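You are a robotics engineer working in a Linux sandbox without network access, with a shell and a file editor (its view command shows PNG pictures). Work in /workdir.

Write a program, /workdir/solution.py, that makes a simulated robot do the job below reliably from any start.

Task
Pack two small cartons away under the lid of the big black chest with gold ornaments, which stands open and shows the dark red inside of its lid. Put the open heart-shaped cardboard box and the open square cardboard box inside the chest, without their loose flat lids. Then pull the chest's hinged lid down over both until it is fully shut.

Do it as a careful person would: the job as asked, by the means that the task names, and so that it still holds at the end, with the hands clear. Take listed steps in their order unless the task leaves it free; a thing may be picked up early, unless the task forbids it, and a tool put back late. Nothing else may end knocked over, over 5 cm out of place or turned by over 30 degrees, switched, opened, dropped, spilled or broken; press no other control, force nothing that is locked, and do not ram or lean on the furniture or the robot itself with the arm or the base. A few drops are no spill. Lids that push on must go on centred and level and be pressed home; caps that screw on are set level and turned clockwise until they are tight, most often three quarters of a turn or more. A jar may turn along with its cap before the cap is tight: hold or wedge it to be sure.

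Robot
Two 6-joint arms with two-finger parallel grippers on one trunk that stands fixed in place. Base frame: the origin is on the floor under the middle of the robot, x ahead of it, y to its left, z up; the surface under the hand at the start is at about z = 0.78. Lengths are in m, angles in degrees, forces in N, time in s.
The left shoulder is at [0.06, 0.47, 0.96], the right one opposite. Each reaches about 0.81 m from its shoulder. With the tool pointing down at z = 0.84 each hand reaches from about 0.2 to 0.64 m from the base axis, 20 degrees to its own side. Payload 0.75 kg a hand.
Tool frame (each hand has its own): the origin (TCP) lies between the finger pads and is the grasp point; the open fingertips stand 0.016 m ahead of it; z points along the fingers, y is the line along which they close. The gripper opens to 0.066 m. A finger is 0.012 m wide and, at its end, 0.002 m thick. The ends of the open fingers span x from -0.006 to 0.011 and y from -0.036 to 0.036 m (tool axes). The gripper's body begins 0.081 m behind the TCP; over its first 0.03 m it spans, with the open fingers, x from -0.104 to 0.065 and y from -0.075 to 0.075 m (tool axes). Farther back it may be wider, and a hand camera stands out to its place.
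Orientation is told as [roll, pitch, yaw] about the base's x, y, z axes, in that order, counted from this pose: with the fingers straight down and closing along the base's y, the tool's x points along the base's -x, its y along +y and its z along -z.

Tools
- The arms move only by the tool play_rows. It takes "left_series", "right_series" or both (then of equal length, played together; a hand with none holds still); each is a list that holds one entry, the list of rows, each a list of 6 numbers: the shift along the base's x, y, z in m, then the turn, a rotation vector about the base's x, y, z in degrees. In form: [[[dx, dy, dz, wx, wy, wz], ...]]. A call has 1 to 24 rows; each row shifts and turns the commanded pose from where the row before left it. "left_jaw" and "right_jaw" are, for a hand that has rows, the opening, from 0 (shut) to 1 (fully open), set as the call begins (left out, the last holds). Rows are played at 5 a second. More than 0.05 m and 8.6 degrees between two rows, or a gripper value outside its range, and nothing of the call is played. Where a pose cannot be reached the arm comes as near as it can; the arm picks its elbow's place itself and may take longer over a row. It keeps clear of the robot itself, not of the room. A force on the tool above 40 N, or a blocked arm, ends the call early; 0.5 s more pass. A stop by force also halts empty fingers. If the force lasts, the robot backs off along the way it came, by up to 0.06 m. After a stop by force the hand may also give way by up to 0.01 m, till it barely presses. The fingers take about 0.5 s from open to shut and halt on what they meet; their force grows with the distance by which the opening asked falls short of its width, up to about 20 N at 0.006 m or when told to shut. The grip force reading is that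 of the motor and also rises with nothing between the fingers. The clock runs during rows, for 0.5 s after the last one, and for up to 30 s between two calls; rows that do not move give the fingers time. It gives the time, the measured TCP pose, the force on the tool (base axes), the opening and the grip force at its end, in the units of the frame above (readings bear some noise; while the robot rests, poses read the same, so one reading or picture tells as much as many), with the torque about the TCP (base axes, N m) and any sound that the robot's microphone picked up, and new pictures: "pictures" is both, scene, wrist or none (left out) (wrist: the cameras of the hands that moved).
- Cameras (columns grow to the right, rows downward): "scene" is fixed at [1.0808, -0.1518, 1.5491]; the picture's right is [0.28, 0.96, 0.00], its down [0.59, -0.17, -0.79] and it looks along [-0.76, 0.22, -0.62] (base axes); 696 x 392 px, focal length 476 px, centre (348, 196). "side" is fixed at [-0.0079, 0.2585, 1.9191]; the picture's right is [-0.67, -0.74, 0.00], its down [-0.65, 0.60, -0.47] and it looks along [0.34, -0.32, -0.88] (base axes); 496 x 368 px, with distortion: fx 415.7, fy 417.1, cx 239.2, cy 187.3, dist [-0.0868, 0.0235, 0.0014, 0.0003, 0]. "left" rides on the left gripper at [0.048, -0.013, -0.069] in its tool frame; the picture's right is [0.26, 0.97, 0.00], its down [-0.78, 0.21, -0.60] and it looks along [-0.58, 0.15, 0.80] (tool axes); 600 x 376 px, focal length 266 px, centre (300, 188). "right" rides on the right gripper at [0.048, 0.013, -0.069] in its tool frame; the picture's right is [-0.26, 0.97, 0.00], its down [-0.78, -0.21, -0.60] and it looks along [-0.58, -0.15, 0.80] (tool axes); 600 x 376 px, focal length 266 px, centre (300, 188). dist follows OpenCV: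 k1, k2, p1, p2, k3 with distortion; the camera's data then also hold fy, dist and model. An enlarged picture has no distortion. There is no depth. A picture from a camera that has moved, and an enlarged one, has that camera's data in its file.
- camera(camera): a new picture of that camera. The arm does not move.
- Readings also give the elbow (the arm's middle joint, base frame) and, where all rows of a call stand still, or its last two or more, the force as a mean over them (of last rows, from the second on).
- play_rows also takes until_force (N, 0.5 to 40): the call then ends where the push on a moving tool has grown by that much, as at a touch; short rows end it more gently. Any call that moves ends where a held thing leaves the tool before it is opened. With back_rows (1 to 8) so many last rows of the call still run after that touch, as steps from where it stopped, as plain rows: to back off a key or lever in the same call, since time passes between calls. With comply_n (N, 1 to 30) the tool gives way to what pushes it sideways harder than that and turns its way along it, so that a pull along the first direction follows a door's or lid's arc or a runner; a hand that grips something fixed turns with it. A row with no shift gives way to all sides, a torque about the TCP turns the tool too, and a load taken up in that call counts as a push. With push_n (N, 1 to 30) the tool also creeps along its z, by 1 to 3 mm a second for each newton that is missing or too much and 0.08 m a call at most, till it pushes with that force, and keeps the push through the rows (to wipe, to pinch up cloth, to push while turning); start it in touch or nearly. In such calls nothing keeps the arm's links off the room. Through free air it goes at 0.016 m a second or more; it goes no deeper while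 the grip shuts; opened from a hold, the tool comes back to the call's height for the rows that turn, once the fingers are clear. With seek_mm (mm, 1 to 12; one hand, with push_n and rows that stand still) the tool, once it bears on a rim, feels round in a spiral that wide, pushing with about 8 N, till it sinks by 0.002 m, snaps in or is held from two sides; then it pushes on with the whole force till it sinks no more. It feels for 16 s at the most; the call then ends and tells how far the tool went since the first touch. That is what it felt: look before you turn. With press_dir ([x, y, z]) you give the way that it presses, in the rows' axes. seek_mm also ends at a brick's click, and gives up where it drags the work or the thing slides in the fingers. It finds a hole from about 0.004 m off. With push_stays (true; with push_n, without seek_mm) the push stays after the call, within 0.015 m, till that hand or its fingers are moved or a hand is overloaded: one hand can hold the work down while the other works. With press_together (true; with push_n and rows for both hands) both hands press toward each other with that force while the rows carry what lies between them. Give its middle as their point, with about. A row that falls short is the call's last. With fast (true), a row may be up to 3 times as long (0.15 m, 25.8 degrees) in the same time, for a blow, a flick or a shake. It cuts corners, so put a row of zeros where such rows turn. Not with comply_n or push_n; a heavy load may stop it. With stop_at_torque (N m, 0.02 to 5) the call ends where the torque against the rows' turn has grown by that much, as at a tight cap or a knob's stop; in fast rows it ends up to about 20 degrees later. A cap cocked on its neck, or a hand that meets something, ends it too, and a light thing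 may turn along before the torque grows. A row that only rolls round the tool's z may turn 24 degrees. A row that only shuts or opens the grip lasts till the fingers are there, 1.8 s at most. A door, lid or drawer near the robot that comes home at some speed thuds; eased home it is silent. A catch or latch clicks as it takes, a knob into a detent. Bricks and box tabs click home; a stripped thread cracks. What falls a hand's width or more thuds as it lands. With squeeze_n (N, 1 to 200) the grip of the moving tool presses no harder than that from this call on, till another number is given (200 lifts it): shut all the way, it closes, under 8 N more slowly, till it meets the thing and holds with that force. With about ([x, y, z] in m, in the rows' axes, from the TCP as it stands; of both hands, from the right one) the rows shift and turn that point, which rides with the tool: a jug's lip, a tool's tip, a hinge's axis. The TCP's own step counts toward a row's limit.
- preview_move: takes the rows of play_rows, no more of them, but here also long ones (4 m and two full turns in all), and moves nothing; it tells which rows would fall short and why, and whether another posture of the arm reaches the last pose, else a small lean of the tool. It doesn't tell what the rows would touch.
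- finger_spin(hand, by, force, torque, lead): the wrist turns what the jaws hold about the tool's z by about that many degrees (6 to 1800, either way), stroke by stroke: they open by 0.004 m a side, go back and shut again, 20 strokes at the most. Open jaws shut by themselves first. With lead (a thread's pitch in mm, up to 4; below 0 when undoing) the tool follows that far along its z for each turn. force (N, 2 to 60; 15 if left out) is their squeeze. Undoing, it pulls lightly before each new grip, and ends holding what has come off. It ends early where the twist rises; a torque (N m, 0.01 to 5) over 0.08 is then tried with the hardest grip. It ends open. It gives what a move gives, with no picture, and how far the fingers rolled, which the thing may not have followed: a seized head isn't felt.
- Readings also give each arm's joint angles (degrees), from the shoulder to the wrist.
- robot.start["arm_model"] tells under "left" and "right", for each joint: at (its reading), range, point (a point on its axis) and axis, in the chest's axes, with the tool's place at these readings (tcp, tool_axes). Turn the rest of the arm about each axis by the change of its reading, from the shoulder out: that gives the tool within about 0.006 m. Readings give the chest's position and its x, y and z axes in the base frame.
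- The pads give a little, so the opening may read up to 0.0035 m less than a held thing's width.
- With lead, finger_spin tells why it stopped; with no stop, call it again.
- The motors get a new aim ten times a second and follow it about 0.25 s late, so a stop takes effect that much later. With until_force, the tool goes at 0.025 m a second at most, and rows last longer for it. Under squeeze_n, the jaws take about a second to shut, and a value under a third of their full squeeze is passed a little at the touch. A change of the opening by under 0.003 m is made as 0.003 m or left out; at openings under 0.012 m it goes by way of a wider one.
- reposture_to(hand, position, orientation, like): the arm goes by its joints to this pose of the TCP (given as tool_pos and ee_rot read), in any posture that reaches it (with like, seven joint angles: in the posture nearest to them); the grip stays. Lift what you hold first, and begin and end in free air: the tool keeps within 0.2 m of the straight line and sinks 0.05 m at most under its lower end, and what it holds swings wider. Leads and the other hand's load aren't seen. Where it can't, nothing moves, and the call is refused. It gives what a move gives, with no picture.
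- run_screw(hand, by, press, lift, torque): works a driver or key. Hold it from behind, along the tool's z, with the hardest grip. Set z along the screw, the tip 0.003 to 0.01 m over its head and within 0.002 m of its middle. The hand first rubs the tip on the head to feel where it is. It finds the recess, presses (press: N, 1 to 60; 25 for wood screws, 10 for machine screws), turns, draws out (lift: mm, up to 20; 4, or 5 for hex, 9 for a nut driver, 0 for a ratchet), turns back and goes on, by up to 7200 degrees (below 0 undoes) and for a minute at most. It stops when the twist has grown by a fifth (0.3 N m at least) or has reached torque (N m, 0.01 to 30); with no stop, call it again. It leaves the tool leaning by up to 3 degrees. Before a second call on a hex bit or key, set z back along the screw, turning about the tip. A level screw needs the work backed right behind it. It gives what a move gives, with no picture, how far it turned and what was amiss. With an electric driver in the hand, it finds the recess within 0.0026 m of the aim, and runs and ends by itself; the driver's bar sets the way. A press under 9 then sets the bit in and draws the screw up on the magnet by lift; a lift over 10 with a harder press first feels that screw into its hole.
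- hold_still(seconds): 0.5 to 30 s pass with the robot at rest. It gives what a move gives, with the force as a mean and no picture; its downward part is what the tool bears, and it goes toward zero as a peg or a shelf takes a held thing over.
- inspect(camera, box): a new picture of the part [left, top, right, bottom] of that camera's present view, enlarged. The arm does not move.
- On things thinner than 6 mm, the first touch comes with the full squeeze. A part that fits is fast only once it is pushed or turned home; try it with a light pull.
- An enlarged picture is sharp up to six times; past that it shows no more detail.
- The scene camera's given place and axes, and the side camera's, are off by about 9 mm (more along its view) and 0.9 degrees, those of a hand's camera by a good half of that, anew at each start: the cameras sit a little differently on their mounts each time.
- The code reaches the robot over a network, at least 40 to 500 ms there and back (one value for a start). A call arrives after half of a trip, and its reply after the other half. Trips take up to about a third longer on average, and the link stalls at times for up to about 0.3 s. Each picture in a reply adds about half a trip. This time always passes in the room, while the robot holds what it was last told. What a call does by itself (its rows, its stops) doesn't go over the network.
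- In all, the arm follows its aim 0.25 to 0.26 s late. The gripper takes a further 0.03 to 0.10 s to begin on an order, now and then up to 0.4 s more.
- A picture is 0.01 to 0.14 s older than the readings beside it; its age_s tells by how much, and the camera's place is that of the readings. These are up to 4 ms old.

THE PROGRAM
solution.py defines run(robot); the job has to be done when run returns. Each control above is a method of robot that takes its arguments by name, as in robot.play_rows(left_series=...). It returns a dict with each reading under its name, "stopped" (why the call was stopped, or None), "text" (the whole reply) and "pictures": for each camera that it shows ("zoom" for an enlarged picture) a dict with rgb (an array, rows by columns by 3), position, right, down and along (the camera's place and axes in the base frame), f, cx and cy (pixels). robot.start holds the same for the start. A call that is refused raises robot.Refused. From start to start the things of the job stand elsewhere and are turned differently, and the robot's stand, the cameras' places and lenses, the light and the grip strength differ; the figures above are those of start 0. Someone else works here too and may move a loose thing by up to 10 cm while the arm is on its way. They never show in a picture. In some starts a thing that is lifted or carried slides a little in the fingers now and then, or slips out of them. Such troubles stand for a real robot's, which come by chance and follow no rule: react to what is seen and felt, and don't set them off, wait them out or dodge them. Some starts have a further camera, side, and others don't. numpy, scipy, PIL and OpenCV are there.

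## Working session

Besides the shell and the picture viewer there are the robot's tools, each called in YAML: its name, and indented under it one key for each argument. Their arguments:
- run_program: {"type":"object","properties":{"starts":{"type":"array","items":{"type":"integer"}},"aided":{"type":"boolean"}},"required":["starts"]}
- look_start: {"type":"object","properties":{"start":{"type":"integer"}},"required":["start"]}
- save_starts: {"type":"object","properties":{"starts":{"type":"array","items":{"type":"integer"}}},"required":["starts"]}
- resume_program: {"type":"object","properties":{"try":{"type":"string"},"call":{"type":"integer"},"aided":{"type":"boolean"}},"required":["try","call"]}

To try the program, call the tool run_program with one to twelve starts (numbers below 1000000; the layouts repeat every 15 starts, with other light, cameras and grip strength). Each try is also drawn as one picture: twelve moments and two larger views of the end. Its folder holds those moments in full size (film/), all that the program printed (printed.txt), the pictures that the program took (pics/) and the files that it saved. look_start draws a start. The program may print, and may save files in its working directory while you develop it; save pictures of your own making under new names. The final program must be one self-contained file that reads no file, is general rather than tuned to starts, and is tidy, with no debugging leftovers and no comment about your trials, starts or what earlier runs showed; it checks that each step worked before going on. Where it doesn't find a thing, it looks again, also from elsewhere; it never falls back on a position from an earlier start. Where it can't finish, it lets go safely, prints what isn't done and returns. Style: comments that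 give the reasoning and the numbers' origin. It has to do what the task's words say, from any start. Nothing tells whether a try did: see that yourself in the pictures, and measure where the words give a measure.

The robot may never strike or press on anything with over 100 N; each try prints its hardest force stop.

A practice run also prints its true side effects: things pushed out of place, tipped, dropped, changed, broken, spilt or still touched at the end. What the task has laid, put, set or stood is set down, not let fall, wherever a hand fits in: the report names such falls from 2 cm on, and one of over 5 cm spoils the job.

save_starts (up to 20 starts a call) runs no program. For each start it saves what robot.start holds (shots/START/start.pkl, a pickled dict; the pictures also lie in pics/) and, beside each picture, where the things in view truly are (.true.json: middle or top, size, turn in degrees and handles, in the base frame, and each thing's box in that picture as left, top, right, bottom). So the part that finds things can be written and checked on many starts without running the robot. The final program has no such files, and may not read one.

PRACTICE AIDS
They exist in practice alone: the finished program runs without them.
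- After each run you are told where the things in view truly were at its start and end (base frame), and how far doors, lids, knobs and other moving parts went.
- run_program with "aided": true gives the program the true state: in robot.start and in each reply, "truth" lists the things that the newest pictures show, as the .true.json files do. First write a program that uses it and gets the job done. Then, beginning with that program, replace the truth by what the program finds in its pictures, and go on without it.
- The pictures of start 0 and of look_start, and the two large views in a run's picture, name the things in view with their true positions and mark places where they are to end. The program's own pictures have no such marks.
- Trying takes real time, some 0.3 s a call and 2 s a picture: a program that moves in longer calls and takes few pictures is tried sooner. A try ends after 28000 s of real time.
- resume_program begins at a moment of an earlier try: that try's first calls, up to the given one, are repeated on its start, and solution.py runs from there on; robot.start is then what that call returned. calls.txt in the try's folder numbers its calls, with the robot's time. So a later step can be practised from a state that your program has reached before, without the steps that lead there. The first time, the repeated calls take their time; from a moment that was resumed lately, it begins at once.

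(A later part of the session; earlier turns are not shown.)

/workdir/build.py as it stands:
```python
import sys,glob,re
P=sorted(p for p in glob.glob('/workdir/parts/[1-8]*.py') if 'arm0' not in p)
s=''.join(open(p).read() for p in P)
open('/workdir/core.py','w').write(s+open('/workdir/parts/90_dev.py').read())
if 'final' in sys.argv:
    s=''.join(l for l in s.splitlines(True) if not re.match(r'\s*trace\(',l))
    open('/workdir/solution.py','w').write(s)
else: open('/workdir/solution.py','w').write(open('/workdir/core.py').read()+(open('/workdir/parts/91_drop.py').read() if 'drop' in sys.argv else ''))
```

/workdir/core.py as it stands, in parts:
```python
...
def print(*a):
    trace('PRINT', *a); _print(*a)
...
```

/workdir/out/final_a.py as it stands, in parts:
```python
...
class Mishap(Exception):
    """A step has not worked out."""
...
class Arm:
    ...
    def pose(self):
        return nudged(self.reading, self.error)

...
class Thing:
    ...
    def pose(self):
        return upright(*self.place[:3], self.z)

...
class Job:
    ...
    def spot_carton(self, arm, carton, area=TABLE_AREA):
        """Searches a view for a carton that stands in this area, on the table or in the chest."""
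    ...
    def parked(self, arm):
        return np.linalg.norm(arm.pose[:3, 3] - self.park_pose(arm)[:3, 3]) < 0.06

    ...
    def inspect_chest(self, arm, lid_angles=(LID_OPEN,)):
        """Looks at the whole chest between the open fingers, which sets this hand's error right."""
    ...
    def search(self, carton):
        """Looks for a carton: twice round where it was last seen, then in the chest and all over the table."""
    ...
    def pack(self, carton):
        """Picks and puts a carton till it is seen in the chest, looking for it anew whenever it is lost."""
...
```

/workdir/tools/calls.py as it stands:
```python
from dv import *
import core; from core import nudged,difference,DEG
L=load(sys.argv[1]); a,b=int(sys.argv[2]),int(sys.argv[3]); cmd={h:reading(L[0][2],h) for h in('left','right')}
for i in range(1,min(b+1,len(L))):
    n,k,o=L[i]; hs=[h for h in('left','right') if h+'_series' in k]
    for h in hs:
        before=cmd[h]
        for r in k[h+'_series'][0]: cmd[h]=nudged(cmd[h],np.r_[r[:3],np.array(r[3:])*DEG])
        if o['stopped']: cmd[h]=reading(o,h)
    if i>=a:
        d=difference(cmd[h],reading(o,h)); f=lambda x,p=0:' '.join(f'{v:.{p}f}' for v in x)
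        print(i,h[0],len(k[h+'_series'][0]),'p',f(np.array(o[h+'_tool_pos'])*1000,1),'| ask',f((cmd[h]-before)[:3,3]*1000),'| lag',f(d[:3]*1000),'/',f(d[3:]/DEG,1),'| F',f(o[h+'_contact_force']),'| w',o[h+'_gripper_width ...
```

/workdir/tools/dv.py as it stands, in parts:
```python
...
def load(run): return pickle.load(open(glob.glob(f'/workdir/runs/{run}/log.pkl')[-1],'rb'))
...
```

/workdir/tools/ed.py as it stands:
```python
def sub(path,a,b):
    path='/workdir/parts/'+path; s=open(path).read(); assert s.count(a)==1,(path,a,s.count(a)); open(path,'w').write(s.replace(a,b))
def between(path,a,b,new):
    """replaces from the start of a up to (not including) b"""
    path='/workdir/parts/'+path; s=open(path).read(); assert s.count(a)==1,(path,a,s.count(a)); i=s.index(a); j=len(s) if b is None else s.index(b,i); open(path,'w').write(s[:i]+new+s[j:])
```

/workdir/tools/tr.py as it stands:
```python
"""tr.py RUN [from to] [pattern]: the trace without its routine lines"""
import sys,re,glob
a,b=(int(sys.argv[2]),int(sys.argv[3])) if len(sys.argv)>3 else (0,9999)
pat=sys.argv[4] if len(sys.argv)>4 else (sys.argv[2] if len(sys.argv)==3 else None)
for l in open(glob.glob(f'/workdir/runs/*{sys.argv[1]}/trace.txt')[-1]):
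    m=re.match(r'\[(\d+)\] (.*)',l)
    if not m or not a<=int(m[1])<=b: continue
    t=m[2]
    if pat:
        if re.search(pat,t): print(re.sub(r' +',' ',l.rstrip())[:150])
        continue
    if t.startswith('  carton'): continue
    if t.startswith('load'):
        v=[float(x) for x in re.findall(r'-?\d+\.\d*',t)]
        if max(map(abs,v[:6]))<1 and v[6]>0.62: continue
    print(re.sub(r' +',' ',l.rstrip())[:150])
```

resume_program:
  try: "024_start220009"
  call: 49

```text
start 220009: the program ran to its end; ended at 131 s after 0 calls; force stops 0; side effects: none; picture: runs/029_start220009/film.png
truly, at the start (base frame, m): heart box middle [0.481, 0.249, 0.794], turned 164.0 degrees; black chest top [0.47, -0.05, 0.786], turned -90.0 degrees; square box middle [0.439, -0.335, 0.797], turned -80.0 degrees; black chest lid middle [0.608, -0.05, 0.973], turned to 100.0 degrees (shut 0.0, open 100.0); black chest middle [0.47, -0.05, 0.83], turned -90.0 degrees
truly, at the end (base frame, m): heart box middle [0.459, -0.001, 0.8], turned -150.0 degrees; black chest top [0.47, -0.05, 0.786], turned -90.0 degrees; square box middle [0.439, -0.335, 0.797], turned -80.0 degrees; black chest lid middle [0.608, -0.05, 0.973], turned to 100.0 degrees (shut 0.0, open 100.0); black chest middle [0.47, -0.05, 0.83], turned -90.0 degrees; ink pad middle [0.59, 0.275, 0.787], turned -90.0 degrees; ink pad lid middle [0.74, 0.135, 0.783], turned 0.0 degrees; rubber stamp middle [0.66, 0.255, 0.814], turned -90.0 degrees; ochre paint pot middle [0.84, -0.015, 0.81], turned -90.0 degrees; water jar middle [0.835, 0.085, 0.83], turned -90.0 degrees; flat brush middle [0.83, -0.092, 0.89], turned -158.0 degrees; blank film middle [0.415, -0.66, 0.78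], its own corners [[0.52, -0.512, 0.78], [0.31, -0.512, 0.78], [0.31, -0.808, 0.78], [0.52, -0.809, 0.78]], 100% lying open; brush pot middle [0.845, -0.115, 0.83], turned -90.0 degrees; rose sculpture middle [0.828, 0.252, 0.849], turned -90.0 degrees; pot lid middle [0.681, 0.354, 0.814], turned -90.0 degrees; black paint pot middle [0.681, 0.354, 0.798], turned -90.0 degrees
truly, parts that move: black chest lid turns from 0 (shut) to 100 (open) degrees: 100 at the start, 100 to 100 on the way, 100 at the end
time: 131.3 | left_tool_pos: [0.4319, -0.002, 0.8087] | left_ee_rot: [-0.5, 5.9, 81.3] | left_contact_force: [23.7, -29.3, -2.9] | left_ft_torque: [0.24, 0.07, -0.01] | left_gripper_width: 0.0129 | left_finger_force: 0.0 | left_joint angles: [50.4, 60.2, 0.0, 39.3, 4.2, 76.
```

```bash
cd /workdir && python - <<'E'
import sys; sys.path.insert(0,'tools')
from dv import *
L=load('025_start220009')
print('dev',' '.join(f"{i}:{L[i][2]['time']-L[i-1][2]['time']:.1f}/{len(list(v for k,v in L[i][1].items() if 'series' in k)[0][0])}{'p' if L[i][2].get('pictures') else ''}" for i in range(100,len(L))))
for r in ('024_start310009',):
    t={int(l.split()[0]):float(l.split()[1]) for l in open(f'runs/{r}/calls.txt') if l[0].isdigit()}
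    print('final',' '.join(f'{i}:{t[i]-t.get(i-1,0):.1f}' for i in sorted(t) if 95<i))
import glob,json
for f in sorted(glob.glob('runs/024_start220009/pics/*right.json'))[-9:]:
    d=json.load(open(f)); print(f.split('/')[-1],d.get('position'))
E
python tools/calls.py 025_start220009 141 160 q | cut -c1-170
```

```text
dev 100:1.9/3 101:1.8/5 102:1.8/5 103:1.2/2 104:1.0/1p 105:2.0/4 106:1.4/3 107:1.0/1p 108:1.8/3 109:2.0/5 110:1.6/4 111:2.4/8 112:1.8/5 113:2.1/6 114:1.2/2 115:1.0/1p 116:2.4/5 117:1.2/2 118:1.6/4 119:1.4/3 120:2.6/9p 121:2.7/2p 122:6.8/24 123:2.8/10 124:2.3/7p 125:3.6/3 126:1.9/5 127:1.6/4 128:1.4/3 129:1.0/1p 130:2.3/5 131:1.8/5 132:1.6/4 133:1.6/4 134:2.3/7 135:2.6/9 136:2.4/8 137:2.4/8 138:3.6/14 139:1.0/1p 140:4.2/14 141:3.2/12 142:1.0/1p 143:3.6/11 144:2.4/8 145:1.0/1p 146:6.2/24 147:5.6/24 148:1.4/3 149:1.8/5 150:1.8/5 151:1.3/2 152:4.2/17p 153:9.7/2 154:3.5/13
final 96:1.0 97:2.5 98:2.6 99:6.8 100:2.7 101:2.0 102:4.0 103:1.6 104:1.5 105:0.8 106:2.0 107:1.7 108:1.4 109:1.5 110:2.0 111:2.4 112:2.3 113:2.3 114:3.6 115:0.9 116:3.9 117:3.0 118:0.8 119:3.3 120:2.3 121:0.8 122:6.0 123:5.2 124:1.2 125:1.7 126:1.4 127:1.1 128:4.0 129:11.4 130:3.3
130_right.json [0.4413, -0.1186, 1.0007]
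134_right.json [0.2833, -0.165, 1.154]
135_right.json [0.2817, -0.1648, 1.1566]
139_right.json [0.6529, -0.2952, 1.0801]
143_right.json [0.6328, -0.2579, 1.0694]
155_right.json [0.4766, -0.194, 1.0617]
158_right.json [0.426, -0.1945, 1.0356]
162_right.json [0.3859, -0.1933, 0.9891]
170_right.json [0.2705, -0.1733, 1.1558]
141 r 12 p 452.6 -130.0 984.0 | ask -18 -1 -17 | lag 1 2 19 / 0.6 -2.8 0.8 | F 17 6 -6 | w 0.0659 | q 19 29 0 92 81 75 -2
142 r 1 p 452.3 -129.9 983.6 | ask 0 0 0 | lag 2 2 19 / 0.7 -2.6 0.7 | F 15 5 -7 | w 0.0659 | q 19 29 0 92 80 75 -2
143 r 11 p 437.6 -131.2 964.0 | ask -14 -1 -21 | lag 2 2 18 / 0.4 -2.6 0.8 | F 17 5 -8 | w 0.0659 | q 21 27 0 96 76 70 -11
144 r 8 p 426.2 -133.2 944.8 | ask -10 -0 -20 | lag 3 3 17 / 0.7 -2.3 0.4 | F 17 5 -8 | w 0.0659 | q 22 25 0 103 79 65 -24
145 r 1 p 426.1 -133.2 944.9 | ask 0 0 0 | lag 3 3 17 / 0.6 -2.1 0.4 | F 16 6 -9 | w 0.0659 | q 22 25 0 103 79 65 -24
146 r 24 p 418.6 -132.9 930.0 | ask -7 1 -15 | lag 4 4 17 / 1.0 -2.5 0.6 | F 16 4 -8 | w 0.0659 | q 23 24 0 108 84 61 -37
147 r 24 p 416.0 -152.2 923.5 | ask -3 -22 -12 | lag 3 2 11 / 0.2 -1.9 0.9 | F 14 7 -8 | w 0.0659 | q 20 23 0 112 86 61 -45
148 r 3 p 414.7 -164.4 927.9 | ask 0 -12 4 | lag 5 2 11 / 0.2 -1.7 0.5 | F 8 5 -7 | w 0.0659 | q 18 22 0 113 84 63 -45
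149 r 5 p 418.4 -186.7 935.5 | ask 2 -24 7 | lag 3 1 10 / 0.1 -1.6 0.8 | F 15 6 -8 | w 0.0659 | q 15 21 0 114 82 65 -45
150 r 5 p 415.6 -213.0 942.6 | ask -2 -25 6 | lag 3 2 9 / -0.2 -1.9 0.8 | F 15 6 -7 | w 0.0659 | q 11 19 0 115 80 69 -45
151 r 2 p 415.0 -220.1 943.3 | ask 1 -7 1 | lag 5 2 9 / -0.4 -2.1 0.7 | F 9 3 -8 | w 0.0659 | q 10 19 0 115 79 70 -45
152 r 17 p 321.8 -154.3 1090.9 | ask -92 69 138 | lag 6 5 0 / -0.6 -0.5 -0.3 | F -10 -14 -10 | w 0.0659 | q 53 2 0 83 -5 83 17
153 l 2 p 276.8 446.9 1120.8 | ask -0 0 0 | lag -0 2 1 / 0.0 0.2 0.1 | F 1 -2 0 | w 0.0659 | q 6 -26 0 104 0 102 4
154 r 13 p 280.1 -455.6 1121.5 | ask -48 -304 25 | lag -0 2 -5 / -1.0 -0.3 -0.4 | F 12 3 8 | w 0.0659 | q 5 -25 0 103 -1 102 -0
```

```bash
cd /workdir && cat > solution.py <<'E'
def run(robot):
    s = robot.start
    print(s.get("stopped"), "stopped" in s["text"], s["right_tool_pos"], s["right_contact_force"], s["right_gripper_width"], s["right_joint angles"])
E
python tools/calls.py 025_start220009 104 112 q | cut -c1-170; python tools/tr.py 025_start220009 "plan|placing|floor"
```

```text
104 r 1 p 468.9 -71.8 846.3 | ask 0 0 0 | lag 5 4 1 / -0.1 -1.4 -0.2 | F -22 -22 -1 | w 0.0009 | q 45 53 0 46 -2 82 -20
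105 r 4 p 470.5 -71.7 832.9 | ask 1 1 -16 | lag 4 4 -1 / -0.3 -1.0 0.1 | F -8 -10 4 | w 0.0009 | q 45 54 0 46 -2 80 -20
106 r 3 p 469.5 -71.6 820.2 | ask -1 1 -11 | lag 5 5 1 / -0.1 -1.4 0.1 | F -18 -19 3 | w 0.0009 | q 45 56 0 45 -2 80 -20
107 r 1 p 469.6 -71.4 820.2 | ask 0 0 0 | lag 5 5 1 / -0.1 -1.3 0.1 | F -17 -17 2 | w 0.0009 | q 45 56 0 45 -2 80 -20
108 r 3 p 469.9 -70.3 809.7 | ask -0 1 -12 | lag 4 5 -1 / -0.3 -1.2 0.0 | F -23 -23 2 | w 0.0009 | q 45 58 0 44 -2 80 -20
109 r 5 p 470.0 -69.9 808.6 | ask 0 0 0 | lag 4 5 0 / -0.1 -1.4 0.0 | F -3 -3 2 | w 0.0129 | q 45 58 0 43 -2 81 -20
110 r 4 p 467.6 -72.0 806.5 | ask 0 0 22 | lag 7 7 24 / 1.2 -2.7 0.0 | F 26 26 -5 | w 0.0129 | q 45 58 0 44 -2 81 -20
111 r 8 p 469.4 -68.8 860.8 | ask 2 2 54 | lag 7 6 24 / 1.4 -2.8 -0.1 | F 19 18 -3 | w 0.0129 | q 45 52 0 45 -2 83 -20
112 r 5 p 469.7 -68.3 887.1 | ask 1 -1 30 | lag 7 4 28 / 1.8 -3.1 -0.2 | F 7 7 -6 | w 0.0129 | q 45 50 0 44 -2 84 -20
[11] plan left -0.004 [ 0.022 -0.013 0.026] 6.000
[12] plan left -0.004 [ 0.022 -0.013 0.026] 6.000
[32] placing -0.001 [-0.009 0.048 0.006] -150.000
[47] at floor [-0.486 -0.522 -0.908] [-0.092 0.182 -0.123]
[58] plan right 0.008 [0.002 0.035 0.028] 6.000
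[60] plan right 0.008 [0.002 0.035 0.028] 6.000
[74] plan right 0.008 [-0.035 0. 0.028] 0.000
[75] plan right 0.008 [-0.035 0. 0.028] 0.000
[95] placing 0.007 [ 0.027 -0.036 0.006] -30.000
[108] at floor [-0.32 -0.27 -1.34] [-0.257 0.077 -0.115]
```

resume_program:
  try: "024_start220009"
  call: 96

```text
start 220009: the program ran to its end; ended at 223 s after 0 calls; force stops 0; side effects: none; picture: runs/030_start220009/film.png
truly, at the start (base frame, m): heart box middle [0.481, 0.249, 0.794], turned 164.0 degrees; black chest top [0.47, -0.05, 0.786], turned -90.0 degrees; square box middle [0.439, -0.335, 0.797], turned -80.0 degrees; black chest lid middle [0.608, -0.05, 0.973], turned to 100.0 degrees (shut 0.0, open 100.0); black chest middle [0.47, -0.05, 0.83], turned -90.0 degrees
truly, at the end (base frame, m): heart box middle [0.459, -0.001, 0.8], turned -150.0 degrees; black chest top [0.47, -0.05, 0.786], turned -90.0 degrees; square box middle [0.496, -0.085, 0.803], turned -15.0 degrees; black chest lid middle [0.608, -0.05, 0.973], turned to 100.0 degrees (shut 0.0, open 100.0); black chest middle [0.47, -0.05, 0.83], turned -90.0 degrees; ink pad lid middle [0.74, 0.135, 0.783], turned 0.0 degrees; ink pad middle [0.59, 0.275, 0.787], turned -90.0 degrees; flat brush middle [0.83, -0.092, 0.89], turned -158.0 degrees; ochre paint pot middle [0.84, -0.015, 0.81], turned -90.0 degrees; rubber stamp middle [0.66, 0.255, 0.814], turned -90.0 degrees; brush pot middle [0.845, -0.115, 0.83], turned -90.0 degrees; round brush middle [0.843, -0.142, 0.889], turned -17.0 degrees; water jar middle [0.835, 0.085, 0.83], turned -90.0 degrees; plant spray bottle middle [0.845, -0.23, 0.892], turned 0.0 degrees
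truly, parts that move: black chest lid turns from 0 (shut) to 100 (open) degrees: 100 at the start, 100 to 100 on the way, 100 at the end; plant spray bottle trigger turns from 0 (shut) to 20 (open) degrees: -0 at the start, -0 to -0 on the way, -0 at the end; printer tray slides from 0 (shut) to 348 (open) mm: 0 at the start, 0 to 0 on the way, 0 at the end; power key slides from 0 (shut) to 2 (open) mm: -0 at the start, -0 to -0 on the way, -0 at the end; print key slides from 0 (shut) to 2 (open) mm: -0 at the start, -0 to -0 on the way, -0 at the end
None False [0.4656, -0.0774, 0.8084] [-24.4, -25.0, 1.5] 0.0129 [45.5, 60.9, 0.0, 38.3, -4.2, 87.5, -34.1]
```

resume_program:
  try: "024_start220009"
  call: 98

```text
start 220009: the program ran to its end; ended at 227 s after 0 calls; force stops 2, the hardest at 40 N; side effects: none; picture: runs/031_start220009/film.png
truly, at the start (base frame, m): heart box middle [0.481, 0.249, 0.794], turned 164.0 degrees; black chest top [0.47, -0.05, 0.786], turned -90.0 degrees; square box middle [0.439, -0.335, 0.797], turned -80.0 degrees; black chest lid middle [0.608, -0.05, 0.973], turned to 100.0 degrees (shut 0.0, open 100.0); black chest middle [0.47, -0.05, 0.83], turned -90.0 degrees
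truly, at the end (base frame, m): heart box middle [0.459, -0.001, 0.8], turned -150.0 degrees; black chest top [0.47, -0.05, 0.786], turned -90.0 degrees; square box middle [0.496, -0.085, 0.803], turned -15.0 degrees; black chest lid middle [0.608, -0.05, 0.973], turned to 100.0 degrees (shut 0.0, open 100.0); black chest middle [0.47, -0.05, 0.83], turned -90.0 degrees; ink pad lid middle [0.74, 0.135, 0.783], turned 0.0 degrees; ink pad middle [0.59, 0.275, 0.787], turned -90.0 degrees; flat brush middle [0.83, -0.092, 0.89], turned -158.0 degrees; ochre paint pot middle [0.84, -0.015, 0.81], turned -90.0 degrees; brush pot middle [0.845, -0.115, 0.83], turned -90.0 degrees; rubber stamp middle [0.66, 0.255, 0.814], turned -90.0 degrees; round brush middle [0.843, -0.142, 0.889], turned -17.0 degrees; water jar middle [0.835, 0.085, 0.83], turned -90.0 degrees; plant spray bottle middle [0.845, -0.23, 0.892], turned 0.0 degrees
truly, parts that move: black chest lid turns from 0 (shut) to 100 (open) degrees: 100 at the start, 100 to 100 on the way, 100 at the end
stopped in row 4 (right hand): the force on the tool passed its limit at 40 N (the readings are from after the stop); the commanded pose is now the measured one True [0.4626, -0.0802, 0.8141] [-17.1, -17.6, -1.8] 0.0129 [45.6, 59.1, 0.0, 40.8, -4.2, 86.9, -34.0]
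```

```bash
cd /workdir && python - <<'E'
import sys; sys.path.insert(0,'tools')
from ed import *
between('60_job.py','    def pack_both(self):',None,'''    def both_inside(self):
        """Looks into the chest afresh, and elsewhere for a carton that does not show there."""
        self.inspect_chest(min(self.arms, key=lambda arm: np.linalg.norm(arm.pose[:2, 3] - self.chest.place[:2])))
        arm = next(arm for arm in self.arms if not self.parked(arm))
''')
E
cp out/parts_019/60_job.py /tmp/old60.py; python - <<'E'
import sys; sys.path.insert(0,'/workdir/tools')
from ed import *
between('60_job.py','    def both_inside(self):',None,'''    def both_inside(self):
        """Looks into the chest afresh, and elsewhere for a carton that does not show there."""
        arm = min(self.arms, key=lambda arm: np.linalg.norm(arm.pose[:2, 3] - self.chest.place[:2]))
        self.inspect_chest(arm)
        for carton in self.cartons:
            carton.found = self.spot_carton(arm, carton, (carton.place[:2], (0.02, 0.02)))
        for carton in self.cartons:
            if not carton.found:
                self.search(carton)
        return all(carton.inside for carton in self.cartons)

    def pack_both(self):
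        """Packs the cartons, till a last look into the chest shows both of them there."""
        for _ in range(3):
            for carton in self.cartons:
                self.pack(carton)
            try:
                if self.both_inside():
                    print("Both boxes stand in the chest.")
                    return
            except Mishap as mishap:
                print(f"Setback: {mishap}.")
        raise Mishap("the boxes were not seen to stay in the chest")

''')
E
python build.py final && diff out/final_a.py solution.py; python -c "import solution" && awk 'length>120{print FNR": "length}' solution.py; cp solution.py out/final_b.py
```

```text
1306a1307,1317
>     def both_inside(self):
>         """Looks into the chest afresh, and elsewhere for a carton that does not show there."""
>         arm = min(self.arms, key=lambda arm: np.linalg.norm(arm.pose[:2, 3] - self.chest.place[:2]))
>         self.inspect_chest(arm)
>         for carton in self.cartons:
>             carton.found = self.spot_carton(arm, carton, (carton.place[:2], (0.02, 0.02)))
>         for carton in self.cartons:
>             if not carton.found:
>                 self.search(carton)
>         return all(carton.inside for carton in self.cartons)
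> 
1312,1322c1323,1329
<             arm = min(self.arms, key=lambda arm: np.linalg.norm(arm.pose[:2, 3] - self.chest.place[:2]))
<             self.inspect_chest(arm)
<             for carton in self.cartons:
<                 carton.found = self.spot_carton(arm, carton, (carton.place[:2], (0.02, 0.02)))
<             for carton in self.cartons:
<                 if not carton.found:
<                     self.search(carton)
<             if all(carton.inside for carton in self.cartons):
<                 print("Both boxes stand in the chest.")
<                 return
<         raise Mishap("the boxes do not stay in the chest")
---
>             try:
>                 if self.both_inside():
>                     print("Both boxes stand in the chest.")
>                     return
>             except Mishap as mishap:
>                 print(f"Setback: {mishap}.")
>         raise Mishap("the boxes were not seen to stay in the chest")
```

run_program:
  starts: [450001,465002,480004,495005,510006,525007,540009,555010,570011,585012,600013,615014]

```text
start 450001: the program ran to its end; ended at 316 s after 133 calls; force stops 0; side effects: none; picture: runs/032_start450001/film.png
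truly, at the start (base frame, m): heart box middle [0.351, 0.254, 0.794], turned -45.0 degrees; black chest top [0.42, 0.0, 0.786], turned -90.0 degrees; square box middle [0.465, -0.21, 0.797], turned 38.0 degrees; black chest lid middle [0.558, 0.0, 0.973], turned to 100.0 degrees (shut 0.0, open 100.0); black chest middle [0.42, 0.0, 0.83], turned -90.0 degrees
truly, at the end (base frame, m): heart box middle [0.445, 0.045, 0.8], turned -31.0 degrees; square box middle [0.424, -0.036, 0.803], turned -30.0 degrees; black chest lid middle [0.42, 0.0, 0.904], turned to -0.0 degrees (shut 0.0, open 100.0); blank film middle [0.365, -0.61, 0.78], its own corners [[0.47, -0.462, 0.78], [0.26, -0.462, 0.78], [0.26, -0.758, 0.78], [0.47, -0.759, 0.78]], 100% lying open; palette middle [0.55, 0.495, 0.786], turned -87.0 degrees; power key middle [0.55, -0.632, 0.831], slid to -0.0 (shut 0.0, open 0.002); ink pad middle [0.54, 0.325, 0.787], turned -90.0 degrees
truly, parts that move: black chest lid turns from 0 (shut) to 100 (open) degrees: 100 at the start, -0 to 100 on the way, -0 at the end; power key slides from 0 (shut) to 2 (open) mm: -0 at the start, -0 to -0 on the way, -0 at the end; plant spray bottle trigger turns from 0 (shut) to 20 (open) degrees: -0 at the start, -0 to -0 on the way, -0 at the end; printer tray slides from 0 (shut) to 348 (open) mm: 0 at the start, 0 to 0 on the way, 0 at the end; print key slides from 0 (shut) to 2 (open) mm: -0 at the start, -0 to -0 on the way, -0 at the end
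Both boxes stand in the chest.
The lid is shut.

start 465002: the program ran to its end; ended at 365 s after 167 calls; force stops 1, the hardest at 40 N; side effects: none; picture: runs/032_start465002/film.png
truly, at the start (base frame, m): heart box middle [0.482, 0.259, 0.794], turned -119.0 degrees; black chest top [0.42, 0.05, 0.786], turned -90.0 degrees; square box middle [0.481, -0.159, 0.797], turned -94.0 degrees; black chest lid middle [0.558, 0.05, 0.973], turned to 100.0 degrees (shut 0.0, open 100.0); black chest middle [0.42, 0.05, 0.83], turned -90.0 degrees
truly, at the end (base frame, m): heart box middle [0.39, 0.105, 0.8], turned 165.0 degrees; square box middle [0.412, 0.002, 0.803], turned -179.0 degrees; black chest lid middle [0.421, 0.052, 0.904], turned to -0.0 degrees (shut 0.0, open 100.0); blank film middle [0.365, -0.56, 0.78], its own corners [[0.47, -0.412, 0.78], [0.26, -0.412, 0.78], [0.26, -0.708, 0.78], [0.47, -0.709, 0.78]], 100% lying open; power key middle [0.55, -0.582, 0.831], slid to -0.0 (shut 0.0, open 0.002); ink pad middle [0.54, 0.375, 0.787], turned -90.0 degrees; palette middle [0.55, 0.545, 0.786], turned -87.0 degrees
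truly, parts that move: black chest lid turns from 0 (shut) to 100 (open) degrees: 100 at the start, -0 to 100 on the way, -0 at the end; power key slides from 0 (shut) to 2 (open) mm: -0 at the start, -0 to -0 on the way, -0 at the end; plant spray bottle trigger turns from 0 (shut) to 20 (open) degrees: -0 at the start, -0 to -0 on the way, -0 at the end; printer tray slides from 0 (shut) to 348 (open) mm: 0 at the start, 0 to 0 on the way, 0 at the end; printer lid turns from 0 (shut) to 105 (open) degrees: -0 at the start, -0 to -0 on the way, -0 at the end; print head slides from 0 (shut) to 210 (open) mm: 0 at the start, 0 to 0 on the way, 0 at the end
Setback: the square box is no longer where it was.
Setback: the square box has been moved.
Both boxes stand in the chest.
The lid is shut.

start 480004: the program ran to its end; ended at 299 s after 133 calls; force stops 0; side effects: none; picture: runs/032_start480004/film.png
truly, at the start (base frame, m): heart box middle [0.482, 0.249, 0.794], turned 164.0 degrees; black chest top [0.47, -0.05, 0.786], turned -90.0 degrees; square box middle [0.439, -0.335, 0.797], turned -80.0 degrees; black chest lid middle [0.608, -0.05, 0.973], turned to 100.0 degrees (shut 0.0, open 100.0); black chest middle [0.47, -0.05, 0.83], turned -90.0 degrees
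truly, at the end (base frame, m): heart box middle [0.446, 0.004, 0.8], turned -150.0 degrees; black chest top [0.47, -0.05, 0.786], turned -90.0 degrees; square box middle [0.498, -0.074, 0.803], turned -30.0 degrees; black chest lid middle [0.47, -0.05, 0.904], turned to -0.0 degrees (shut 0.0, open 100.0); blank film middle [0.415, -0.66, 0.78], its own corners [[0.52, -0.512, 0.78], [0.31, -0.512, 0.78], [0.31, -0.809, 0.78], [0.52, -0.809, 0.78]], 100% lying open
truly, parts that move: black chest lid turns from 0 (shut) to 100 (open) degrees: 100 at the start, -0 to 100 on the way, -0 at the end; printer tray slides from 0 (shut) to 348 (open) mm: 0 at the start, 0 to 0 on the way, 0 at the end; plant spray bottle trigger turns from 0 (shut) to 20 (open) degrees: -0 at the start, -0 to -0 on the way, -0 at the end; power key slides from 0 (shut) to 2 (open) mm: -0 at the start, -0 to -0 on the way, -0 at the end; print key slides from 0 (shut) to 2 (open) mm: -0 at the start, -0 to -0 on the way, -0 at the end; lamp switch turns from -11 (shut) to 11 (open) degrees: 11 at the start, 11 to 11 on the way, 11 at the end; printer lid turns from 0 (shut) to 105 (open) degrees: -0 at the start, -0 to -0 on the way, -0 at the end; lamp arm turns from 0 (shut) to 80 (open) degrees: 0 at the start, 0 to 0 on the way, 0 at the end
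Both boxes stand in the chest.
The lid is shut.

start 495005: the program ran to its end; ended at 320 s after 146 calls; force stops 0; side effects: none; picture: runs/032_start495005/film.png
truly, at the start (base frame, m): heart box middle [0.48, 0.283, 0.794], turned 126.0 degrees; black chest top [0.42, 0.1, 0.786], turned -90.0 degrees; square box middle [0.321, -0.155, 0.797], turned 28.0 degrees; black chest lid middle [0.558, 0.1, 0.973], turned to 100.0 degrees (shut 0.0, open 100.0); blank film middle [0.365, -0.51, 0.78], its own corners [[0.47, -0.362, 0.78], [0.26, -0.362, 0.78], [0.26, -0.658, 0.78], [0.47, -0.659, 0.78]], 100% lying open; black chest middle [0.42, 0.1, 0.83], turned -90.0 degrees; power key middle [0.55, -0.532, 0.831], slid to -0.0 (shut 0.0, open 0.002)
truly, at the end (base frame, m): heart box middle [0.442, 0.147, 0.8], turned -150.0 degrees; square box middle [0.413, 0.052, 0.803], turned -90.0 degrees; black chest lid middle [0.42, 0.1, 0.904], turned to -0.0 degrees (shut 0.0, open 100.0); blank film middle [0.365, -0.51, 0.78], its own corners [[0.47, -0.362, 0.78], [0.26, -0.362, 0.78], [0.26, -0.658, 0.78], [0.47, -0.659, 0.78]], 100% lying open; power key middle [0.55, -0.532, 0.831], slid to -0.0 (shut 0.0, open 0.002); ink pad middle [0.54, 0.425, 0.787], turned -90.0 degrees; print key middle [0.62, -0.532, 0.831], slid to -0.0 (shut 0.0, open 0.002)
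truly, parts that move: black chest lid turns from 0 (shut) to 100 (open) degrees: 100 at the start, -0 to 100 on the way, -0 at the end; power key slides from 0 (shut) to 2 (open) mm: -0 at the start, -0 to -0 on the way, -0 at the end; printer tray slides from 0 (shut) to 348 (open) mm: 0 at the start, 0 to 0 on the way, 0 at the end; print key slides from 0 (shut) to 2 (open) mm: -0 at the start, -0 to -0 on the way, -0 at the end; plant spray bottle trigger turns from 0 (shut) to 20 (open) degrees: -0 at the start, -0 to -0 on the way, -0 at the end
Setback: the square box is no longer where it was.
Both boxes stand in the chest.
The lid is shut.

start 510006: the program ran to its end; ended at 281 s after 132 calls; force stops 0; side effects: none; picture: runs/032_start510006/film.png
truly, at the start (base frame, m): heart box middle [0.379, 0.237, 0.794], turned -95.0 degrees; black chest top [0.42, 0.05, 0.786], turned -90.0 degrees; square box middle [0.414, -0.258, 0.797], turned 142.0 degrees; black chest lid middle [0.558, 0.05, 0.973], turned to 100.0 degrees (shut 0.0, open 100.0); black chest middle [0.42, 0.05, 0.83], turned -90.0 degrees
truly, at the end (base frame, m): heart box middle [0.39, 0.103, 0.8], turned 166.0 degrees; square box middle [0.423, 0.001, 0.803], turned 180.0 degrees; black chest lid middle [0.42, 0.05, 0.904], turned to -0.0 degrees (shut 0.0, open 100.0); blank film middle [0.365, -0.56, 0.78], its own corners [[0.47, -0.412, 0.78], [0.26, -0.412, 0.78], [0.26, -0.708, 0.78], [0.47, -0.709, 0.78]], 100% lying open; power key middle [0.55, -0.582, 0.831], slid to -0.0 (shut 0.0, open 0.002); ink pad middle [0.54, 0.375, 0.787], turned -90.0 degrees; palette middle [0.55, 0.545, 0.786], turned -87.0 degrees
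truly, parts that move: black chest lid turns from 0 (shut) to 100 (open) degrees: 100 at the start, -0 to 100 on the way, -0 at the end; power key slides from 0 (shut) to 2 (open) mm: -0 at the start, -0 to -0 on the way, -0 at the end; printer tray slides from 0 (shut) to 348 (open) mm: 0 at the start, 0 to 0 on the way, 0 at the end; plant spray bottle trigger turns from 0 (shut) to 20 (open) degrees: -0 at the start, -0 to -0 on the way, -0 at the end
Both boxes stand in the chest.
The lid is shut.

start 525007: the program ran to its end; ended at 312 s after 147 calls; force stops 0; side effects: none; picture: runs/032_start525007/film.png
truly, at the start (base frame, m): heart box middle [0.407, 0.304, 0.794], turned 140.0 degrees; black chest top [0.42, 0.0, 0.786], turned -90.0 degrees; square box middle [0.42, -0.281, 0.797], turned 180.0 degrees; black chest lid middle [0.558, 0.0, 0.973], turned to 100.0 degrees (shut 0.0, open 100.0); black chest middle [0.42, 0.0, 0.83], turned -90.0 degrees
truly, at the end (base frame, m): heart box middle [0.442, 0.05, 0.8], turned -151.0 degrees; black chest top [0.42, 0.0, 0.786], turned -90.0 degrees; square box middle [0.448, -0.052, 0.803], turned -179.0 degrees; black chest lid middle [0.42, 0.0, 0.904], turned to -0.0 degrees (shut 0.0, open 100.0); blank film middle [0.365, -0.61, 0.78], its own corners [[0.47, -0.462, 0.78], [0.26, -0.462, 0.78], [0.26, -0.759, 0.78], [0.47, -0.759, 0.78]], 100% lying open; power key middle [0.55, -0.633, 0.831], slid to -0.0 (shut 0.0, open 0.002); palette middle [0.55, 0.495, 0.786], turned -88.0 degrees; ink pad middle [0.54, 0.325, 0.787], turned -90.0 degrees
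truly, parts that move: black chest lid turns from 0 (shut) to 100 (open) degrees: 100 at the start, -0 to 100 on the way, -0 at the end; power key slides from 0 (shut) to 2 (open) mm: -0 at the start, -0 to -0 on the way, -0 at the end; plant spray bottle trigger turns from 0 (shut) to 20 (open) degrees: -0 at the start, -0 to -0 on the way, -0 at the end; printer tray slides from 0 (shut) to 348 (open) mm: 0 at the start, 0 to 0 on the way, 0 at the end; print key slides from 0 (shut) to 2 (open) mm: -0 at the start, -0 to -0 on the way, -0 at the end; lamp switch turns from -11 (shut) to 11 (open) degrees: 11 at the start, 11 to 11 on the way, 11 at the end; lamp arm turns from 0 (shut) to 80 (open) degrees: 0 at the start, 0 to 0 on the way, 0 at the end
Setback: the heart-shaped box is no longer where it was.
Both boxes stand in the chest.
The lid is shut.

start 540009: the program ran to its end; ended at 309 s after 137 calls; force stops 0; side effects: none; picture: runs/032_start540009/film.png
truly, at the start (base frame, m): heart box middle [0.435, 0.223, 0.794], turned -28.0 degrees; black chest top [0.42, -0.05, 0.786], turned -90.0 degrees; square box middle [0.311, -0.255, 0.797], turned -82.0 degrees; black chest lid middle [0.558, -0.05, 0.973], turned to 100.0 degrees (shut 0.0, open 100.0); black chest middle [0.42, -0.05, 0.83], turned -90.0 degrees
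truly, at the end (base frame, m): heart box middle [0.445, -0.006, 0.8], turned -30.0 degrees; black chest top [0.42, -0.05, 0.786], turned -90.0 degrees; square box middle [0.388, -0.086, 0.803], turned -1.0 degrees; black chest lid middle [0.42, -0.05, 0.904], turned to -0.0 degrees (shut 0.0, open 100.0); blank film middle [0.365, -0.66, 0.78], its own corners [[0.47, -0.512, 0.78], [0.26, -0.512, 0.78], [0.26, -0.808, 0.78], [0.47, -0.809, 0.78]], 100% lying open; palette middle [0.55, 0.445, 0.786], turned -87.0 degrees; jar lid middle [0.55, 0.595, 0.787], turned -90.0 degrees
truly, parts that move: black chest lid turns from 0 (shut) to 100 (open) degrees: 100 at the start, -0 to 100 on the way, -0 at the end; plant spray bottle trigger turns from 0 (shut) to 20 (open) degrees: -0 at the start, -0 to -0 on the way, -0 at the end; printer tray slides from 0 (shut) to 348 (open) mm: 0 at the start, 0 to 0 on the way, 0 at the end; printer lid turns from 0 (shut) to 105 (open) degrees: -0 at the start, -0 to -0 on the way, -0 at the end; lamp arm turns from 0 (shut) to 80 (open) degrees: 0 at the start, 0 to 0 on the way, 0 at the end
Both boxes stand in the chest.
The lid is shut.

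start 555010: the program ran to its end; ended at 350 s after 152 calls; force stops 0; side effects: none; picture: runs/032_start555010/film.png
truly, at the start (base frame, m): heart box middle [0.357, 0.172, 0.794], turned -34.0 degrees; black chest top [0.42, 0.0, 0.786], turned -90.0 degrees; square box middle [0.426, -0.227, 0.797], turned 50.0 degrees; black chest lid middle [0.558, 0.0, 0.973], turned to 100.0 degrees (shut 0.0, open 100.0); blank film middle [0.365, -0.61, 0.78], its own corners [[0.47, -0.462, 0.78], [0.26, -0.462, 0.78], [0.26, -0.758, 0.78], [0.47, -0.759, 0.78]], 100% lying open; power key middle [0.55, -0.632, 0.831], slid to -0.0 (shut 0.0, open 0.002)
truly, at the end (base frame, m): heart box middle [0.443, 0.041, 0.8], turned -32.0 degrees; square box middle [0.448, -0.049, 0.803], turned 1.0 degrees; black chest lid middle [0.42, -0.001, 0.904], turned to -0.0 degrees (shut 0.0, open 100.0); blank film middle [0.365, -0.61, 0.78], its own corners [[0.47, -0.462, 0.78], [0.26, -0.462, 0.78], [0.26, -0.758, 0.78], [0.47, -0.759, 0.78]], 100% lying open; palette middle [0.55, 0.495, 0.786], turned -87.0 degrees; power key middle [0.55, -0.632, 0.831], slid to -0.0 (shut 0.0, open 0.002); ink pad middle [0.54, 0.325, 0.787], turned -90.0 degrees
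truly, parts that move: black chest lid turns from 0 (shut) to 100 (open) degrees: 100 at the start, -0 to 100 on the way, -0 at the end; power key slides from 0 (shut) to 2 (open) mm: -0 at the start, -0 to -0 on the way, -0 at the end; plant spray bottle trigger turns from 0 (shut) to 20 (open) degrees: -0 at the start, -0 to -0 on the way, -0 at the end; printer tray slides from 0 (shut) to 348 (open) mm: 0 at the start, 0 to 0 on the way, 0 at the end; print key slides from 0 (shut) to 2 (open) mm: -0 at the start, -0 to -0 on the way, -0 at the end
Setback: the heart-shaped box is no longer where it was.
Both boxes stand in the chest.
The lid is shut.

start 570011: the program ran to its end; ended at 312 s after 133 calls; force stops 0; side effects: none; picture: runs/032_start570011/film.png
truly, at the start (base frame, m): heart box middle [0.437, 0.262, 0.794], turned 76.0 degrees; black chest top [0.42, 0.0, 0.786], turned -90.0 degrees; square box middle [0.346, -0.282, 0.797], turned 33.0 degrees; black chest lid middle [0.558, 0.0, 0.973], turned to 100.0 degrees (shut 0.0, open 100.0); black chest middle [0.42, 0.0, 0.83], turned -90.0 degrees; blank film middle [0.365, -0.61, 0.78], its own corners [[0.47, -0.462, 0.78], [0.26, -0.462, 0.78], [0.26, -0.758, 0.78], [0.47, -0.759, 0.78]], 100% lying open; power key middle [0.55, -0.632, 0.831], slid to -0.0 (shut 0.0, open 0.002)
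truly, at the end (base frame, m): heart box middle [0.443, 0.056, 0.8], turned -150.0 degrees; square box middle [0.425, -0.027, 0.803], turned 73.0 degrees; black chest lid middle [0.42, 0.0, 0.904], turned to -0.0 degrees (shut 0.0, open 100.0); blank film middle [0.365, -0.61, 0.78], its own corners [[0.47, -0.462, 0.78], [0.26, -0.462, 0.78], [0.26, -0.758, 0.78], [0.47, -0.759, 0.78]], 100% lying open; palette middle [0.55, 0.495, 0.786], turned -87.0 degrees; power key middle [0.55, -0.632, 0.831], slid to -0.0 (shut 0.0, open 0.002); ink pad middle [0.54, 0.325, 0.787], turned -90.0 degrees
truly, parts that move: black chest lid turns from 0 (shut) to 100 (open) degrees: 100 at the start, -0 to 100 on the way, -0 at the end; power key slides from 0 (shut) to 2 (open) mm: -0 at the start, -0 to -0 on the way, -0 at the end; plant spray bottle trigger turns from 0 (shut) to 20 (open) degrees: -0 at the start, -0 to -0 on the way, -0 at the end; printer tray slides from 0 (shut) to 348 (open) mm: 0 at the start, 0 to 0 on the way, 0 at the end
Both boxes stand in the chest.
The lid is shut.

start 585012: the program ran to its end; ended at 341 s after 154 calls; force stops 0; side effects: none; picture: runs/032_start585012/film.png
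truly, at the start (base frame, m): heart box middle [0.415, 0.301, 0.794], turned -149.0 degrees; black chest top [0.47, 0.05, 0.786], turned -90.0 degrees; square box middle [0.521, -0.177, 0.797], turned -54.0 degrees; black chest lid middle [0.608, 0.05, 0.973], turned to 100.0 degrees (shut 0.0, open 100.0); blank film middle [0.415, -0.56, 0.78], its own corners [[0.52, -0.412, 0.78], [0.31, -0.412, 0.78], [0.31, -0.708, 0.78], [0.52, -0.709, 0.78]], 100% lying open; black chest middle [0.47, 0.05, 0.83], turned -90.0 degrees
truly, at the end (base frame, m): heart box middle [0.492, 0.098, 0.8], turned -30.0 degrees; square box middle [0.46, 0.001, 0.803], turned 180.0 degrees; black chest lid middle [0.47, 0.05, 0.904], turned to -0.0 degrees (shut 0.0, open 100.0); blank film middle [0.415, -0.56, 0.78], its own corners [[0.52, -0.412, 0.78], [0.31, -0.412, 0.78], [0.31, -0.708, 0.78], [0.52, -0.709, 0.78]], 100% lying open
truly, parts that move: black chest lid turns from 0 (shut) to 100 (open) degrees: 100 at the start, -0 to 100 on the way, -0 at the end; plant spray bottle trigger turns from 0 (shut) to 20 (open) degrees: -0 at the start, -0 to -0 on the way, -0 at the end; printer tray slides from 0 (shut) to 348 (open) mm: 0 at the start, 0 to 0 on the way, 0 at the end; power key slides from 0 (shut) to 2 (open) mm: -0 at the start, -0 to -0 on the way, -0 at the end
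Setback: the square box is no longer where it was.
Both boxes stand in the chest.
The lid is shut.

start 600013: the program ran to its end; ended at 333 s after 128 calls; force stops 0; side effects: none; picture: runs/032_start600013/film.png
truly, at the start (base frame, m): heart box middle [0.418, 0.266, 0.794], turned 129.0 degrees; black chest top [0.42, 0.0, 0.786], turned -90.0 degrees; square box middle [0.406, -0.274, 0.797], turned -168.0 degrees; black chest lid middle [0.558, 0.0, 0.973], turned to 100.0 degrees (shut 0.0, open 100.0); blank film middle [0.365, -0.61, 0.78], its own corners [[0.47, -0.462, 0.78], [0.26, -0.462, 0.78], [0.26, -0.758, 0.78], [0.47, -0.759, 0.78]], 100% lying open; black chest middle [0.42, 0.0, 0.83], turned -90.0 degrees; power key middle [0.55, -0.632, 0.831], slid to -0.0 (shut 0.0, open 0.002)
truly, at the end (base frame, m): heart box middle [0.447, 0.05, 0.8], turned -150.0 degrees; square box middle [0.388, -0.037, 0.803], turned -105.0 degrees; black chest lid middle [0.42, 0.0, 0.904], turned to -0.0 degrees (shut 0.0, open 100.0); blank film middle [0.365, -0.61, 0.78], its own corners [[0.47, -0.462, 0.78], [0.26, -0.462, 0.78], [0.26, -0.758, 0.78], [0.47, -0.759, 0.78]], 100% lying open; power key middle [0.55, -0.632, 0.831], slid to -0.0 (shut 0.0, open 0.002); palette middle [0.55, 0.495, 0.786], turned -87.0 degrees; ink pad middle [0.54, 0.325, 0.787], turned -90.0 degrees
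truly, parts that move: black chest lid turns from 0 (shut) to 100 (open) degrees: 100 at the start, -0 to 100 on the way, -0 at the end; power key slides from 0 (shut) to 2 (open) mm: -0 at the start, -0 to -0 on the way, -0 at the end; plant spray bottle trigger turns from 0 (shut) to 20 (open) degrees: -0 at the start, -0 to -0 on the way, -0 at the end; printer tray slides from 0 (shut) to 348 (open) mm: 0 at the start, 0 to 0 on the way, 0 at the end; print key slides from 0 (shut) to 2 (open) mm: -0 at the start, -0 to -0 on the way, -0 at the end
Both boxes stand in the chest.
The lid is shut.

start 615014: the program ran to its end; ended at 338 s after 136 calls; force stops 0; side effects: none; picture: runs/032_start615014/film.png
truly, at the start (base frame, m): heart box middle [0.344, 0.18, 0.794], turned 179.0 degrees; black chest top [0.42, 0.0, 0.786], turned -90.0 degrees; square box middle [0.362, -0.196, 0.797], turned 121.0 degrees; black chest lid middle [0.558, 0.0, 0.973], turned to 100.0 degrees (shut 0.0, open 100.0); blank film middle [0.365, -0.61, 0.78], its own corners [[0.47, -0.462, 0.78], [0.26, -0.462, 0.78], [0.26, -0.758, 0.78], [0.47, -0.759, 0.78]], 100% lying open; black chest middle [0.42, 0.0, 0.83], turned -90.0 degrees; power key middle [0.55, -0.632, 0.831], slid to -0.0 (shut 0.0, open 0.002)
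truly, at the end (base frame, m): heart box middle [0.443, 0.042, 0.8], turned -31.0 degrees; square box middle [0.421, -0.035, 0.803], turned 61.0 degrees; black chest lid middle [0.42, 0.0, 0.904], turned to -0.0 degrees (shut 0.0, open 100.0); blank film middle [0.365, -0.61, 0.78], its own corners [[0.47, -0.462, 0.78], [0.26, -0.462, 0.78], [0.26, -0.758, 0.78], [0.47, -0.759, 0.78]], 100% lying open; palette middle [0.55, 0.495, 0.786], turned -87.0 degrees; power key middle [0.55, -0.632, 0.831], slid to -0.0 (shut 0.0, open 0.002); ink pad middle [0.54, 0.325, 0.787], turned -90.0 degrees
truly, parts that move: black chest lid turns from 0 (shut) to 100 (open) degrees: 100 at the start, -0 to 100 on the way, -0 at the end; power key slides from 0 (shut) to 2 (open) mm: -0 at the start, -0 to -0 on the way, -0 at the end; plant spray bottle trigger turns from 0 (shut) to 20 (open) degrees: -0 at the start, -0 to -0 on the way, -0 at the end; printer tray slides from 0 (shut) to 348 (open) mm: 0 at the start, 0 to 0 on the way, 0 at the end
Both boxes stand in the chest.
The lid is shut.
```

View /workdir/runs/032_start465002/film.png

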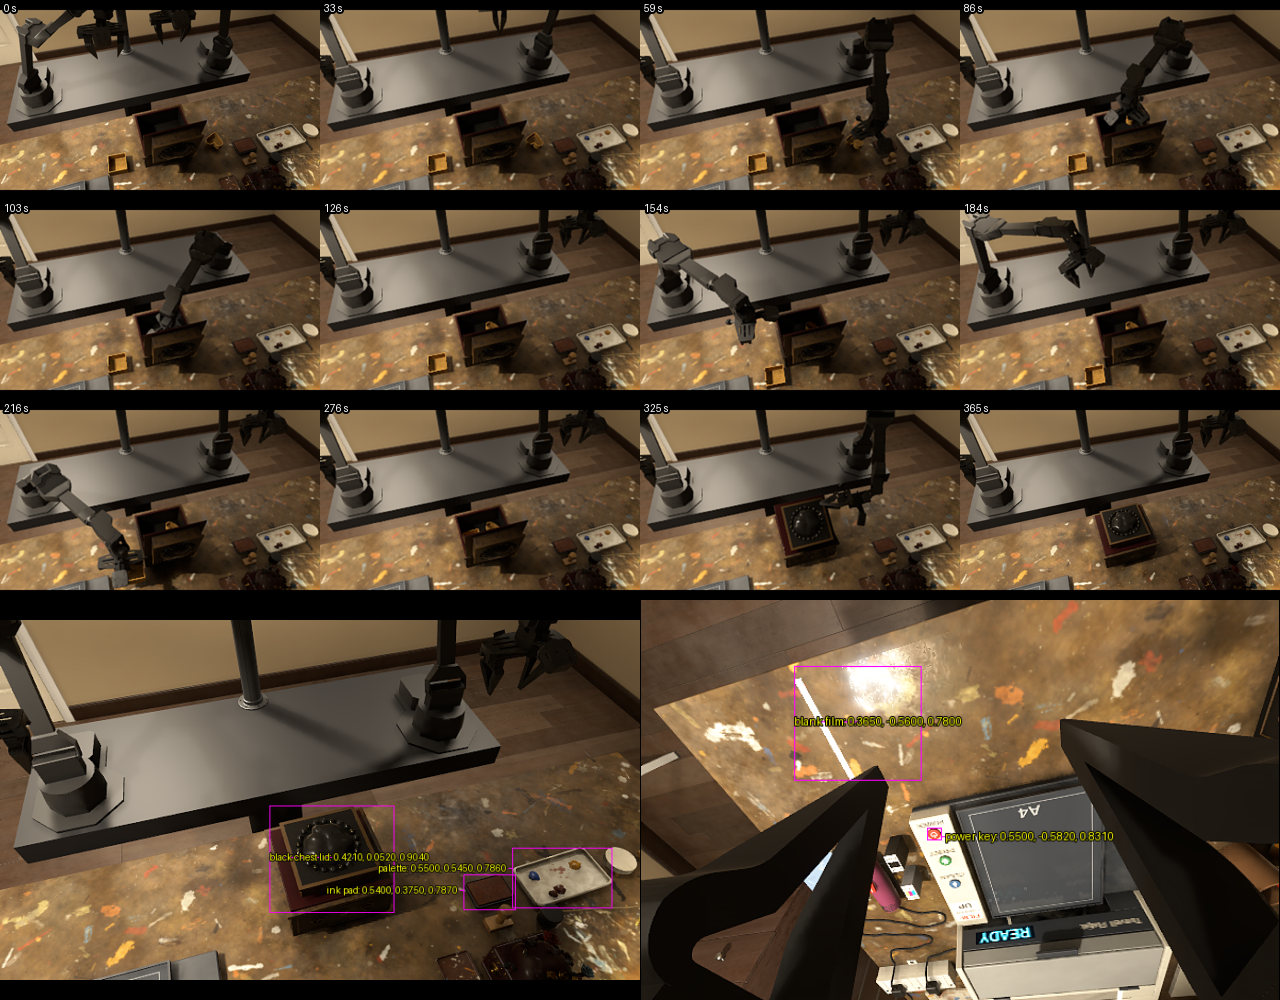

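```bash
cd /workdir && python - <<'E'
import glob,json
t={int(l.split()[0]):float(l.split()[1]) for l in open('runs/032_start465002/calls.txt') if l[0].isdigit()}
print(' '.join(f'{i}:{t[i]-t.get(i-1,0):.1f}' for i in sorted(t) if 5<i<125))
print(' '.join(f.split('/')[-1][:3]+str([round(x,2) for x in json.load(open(f))['position']]) for f in sorted(glob.glob('runs/032_start465002/pics/*right.json'))[5:26]))
E
cmp solution.py out/final_b.py && echo same
```

```text
6:2.1 7:12.6 8:1.5 9:1.2 10:0.9 11:2.0 12:1.2 13:0.9 14:1.8 15:1.0 16:0.9 17:2.0 18:1.2 19:1.9 20:1.8 21:1.9 22:0.8 23:2.2 24:2.5 25:1.0 26:0.8 27:6.2 28:1.0 29:2.0 30:1.2 31:1.1 32:0.8 33:1.7 34:1.6 35:1.7 36:1.2 37:0.9 38:1.5 39:1.3 40:0.8 41:1.5 42:1.1 43:1.0 44:1.9 45:1.5 46:2.0 47:1.9 48:1.8 49:1.1 50:0.9 51:2.3 52:1.0 53:1.3 54:1.3 55:7.6 56:3.8 57:8.0 58:1.5 59:1.2 60:0.9 61:2.0 62:1.2 63:0.9 64:2.2 65:1.3 66:1.5 67:1.6 68:1.7 69:1.2 70:3.7 71:4.3 72:5.5 73:1.5 74:1.2 75:0.9 76:2.2 77:1.1 78:1.6 79:1.9 80:1.0 81:3.8 82:4.9 83:1.4 84:1.1 85:0.9 86:2.2 87:1.3 88:1.0 89:1.2 90:1.0 91:0.9 92:1.8 93:1.3 94:1.0 95:0.9 96:2.1 97:1.3 98:1.0 99:1.1 100:1.9 101:1.8 102:1.7 103:0.8 104:2.2 105:1.4 106:2.7 107:1.6 108:0.9 109:5.9 110:2.5 111:2.0 112:1.1 113:0.8 114:1.7 115:1.6 116:1.9 117:1.1 118:0.8 119:1.7 120:1.3 121:0.9 122:1.5 123:1.9 124:1.4
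072[0.24, -0.1, 1.15] 077[0.44, -0.21, 0.96] 080[0.43, -0.21, 0.93] 089[0.34, -0.23, 1.12] 090[0.24, -0.1, 1.15] 095[0.5, -0.13, 0.96] 102[0.25, -0.1, 1.14] 107[0.48, -0.12, 0.95] 114[0.49, -0.13, 0.92] 118[0.49, -0.13, 0.9] 128[0.49, -0.13, 0.91] 133[0.49, -0.13, 1.01] 136[0.38, 0.05, 1.03] 139[0.38, 0.05, 0.99] 145[0.39, 0.05, 0.92] 148[0.39, 0.05, 0.9] 157[0.38, 0.04, 1.01] 161[0.25, -0.09, 1.15]
same
```

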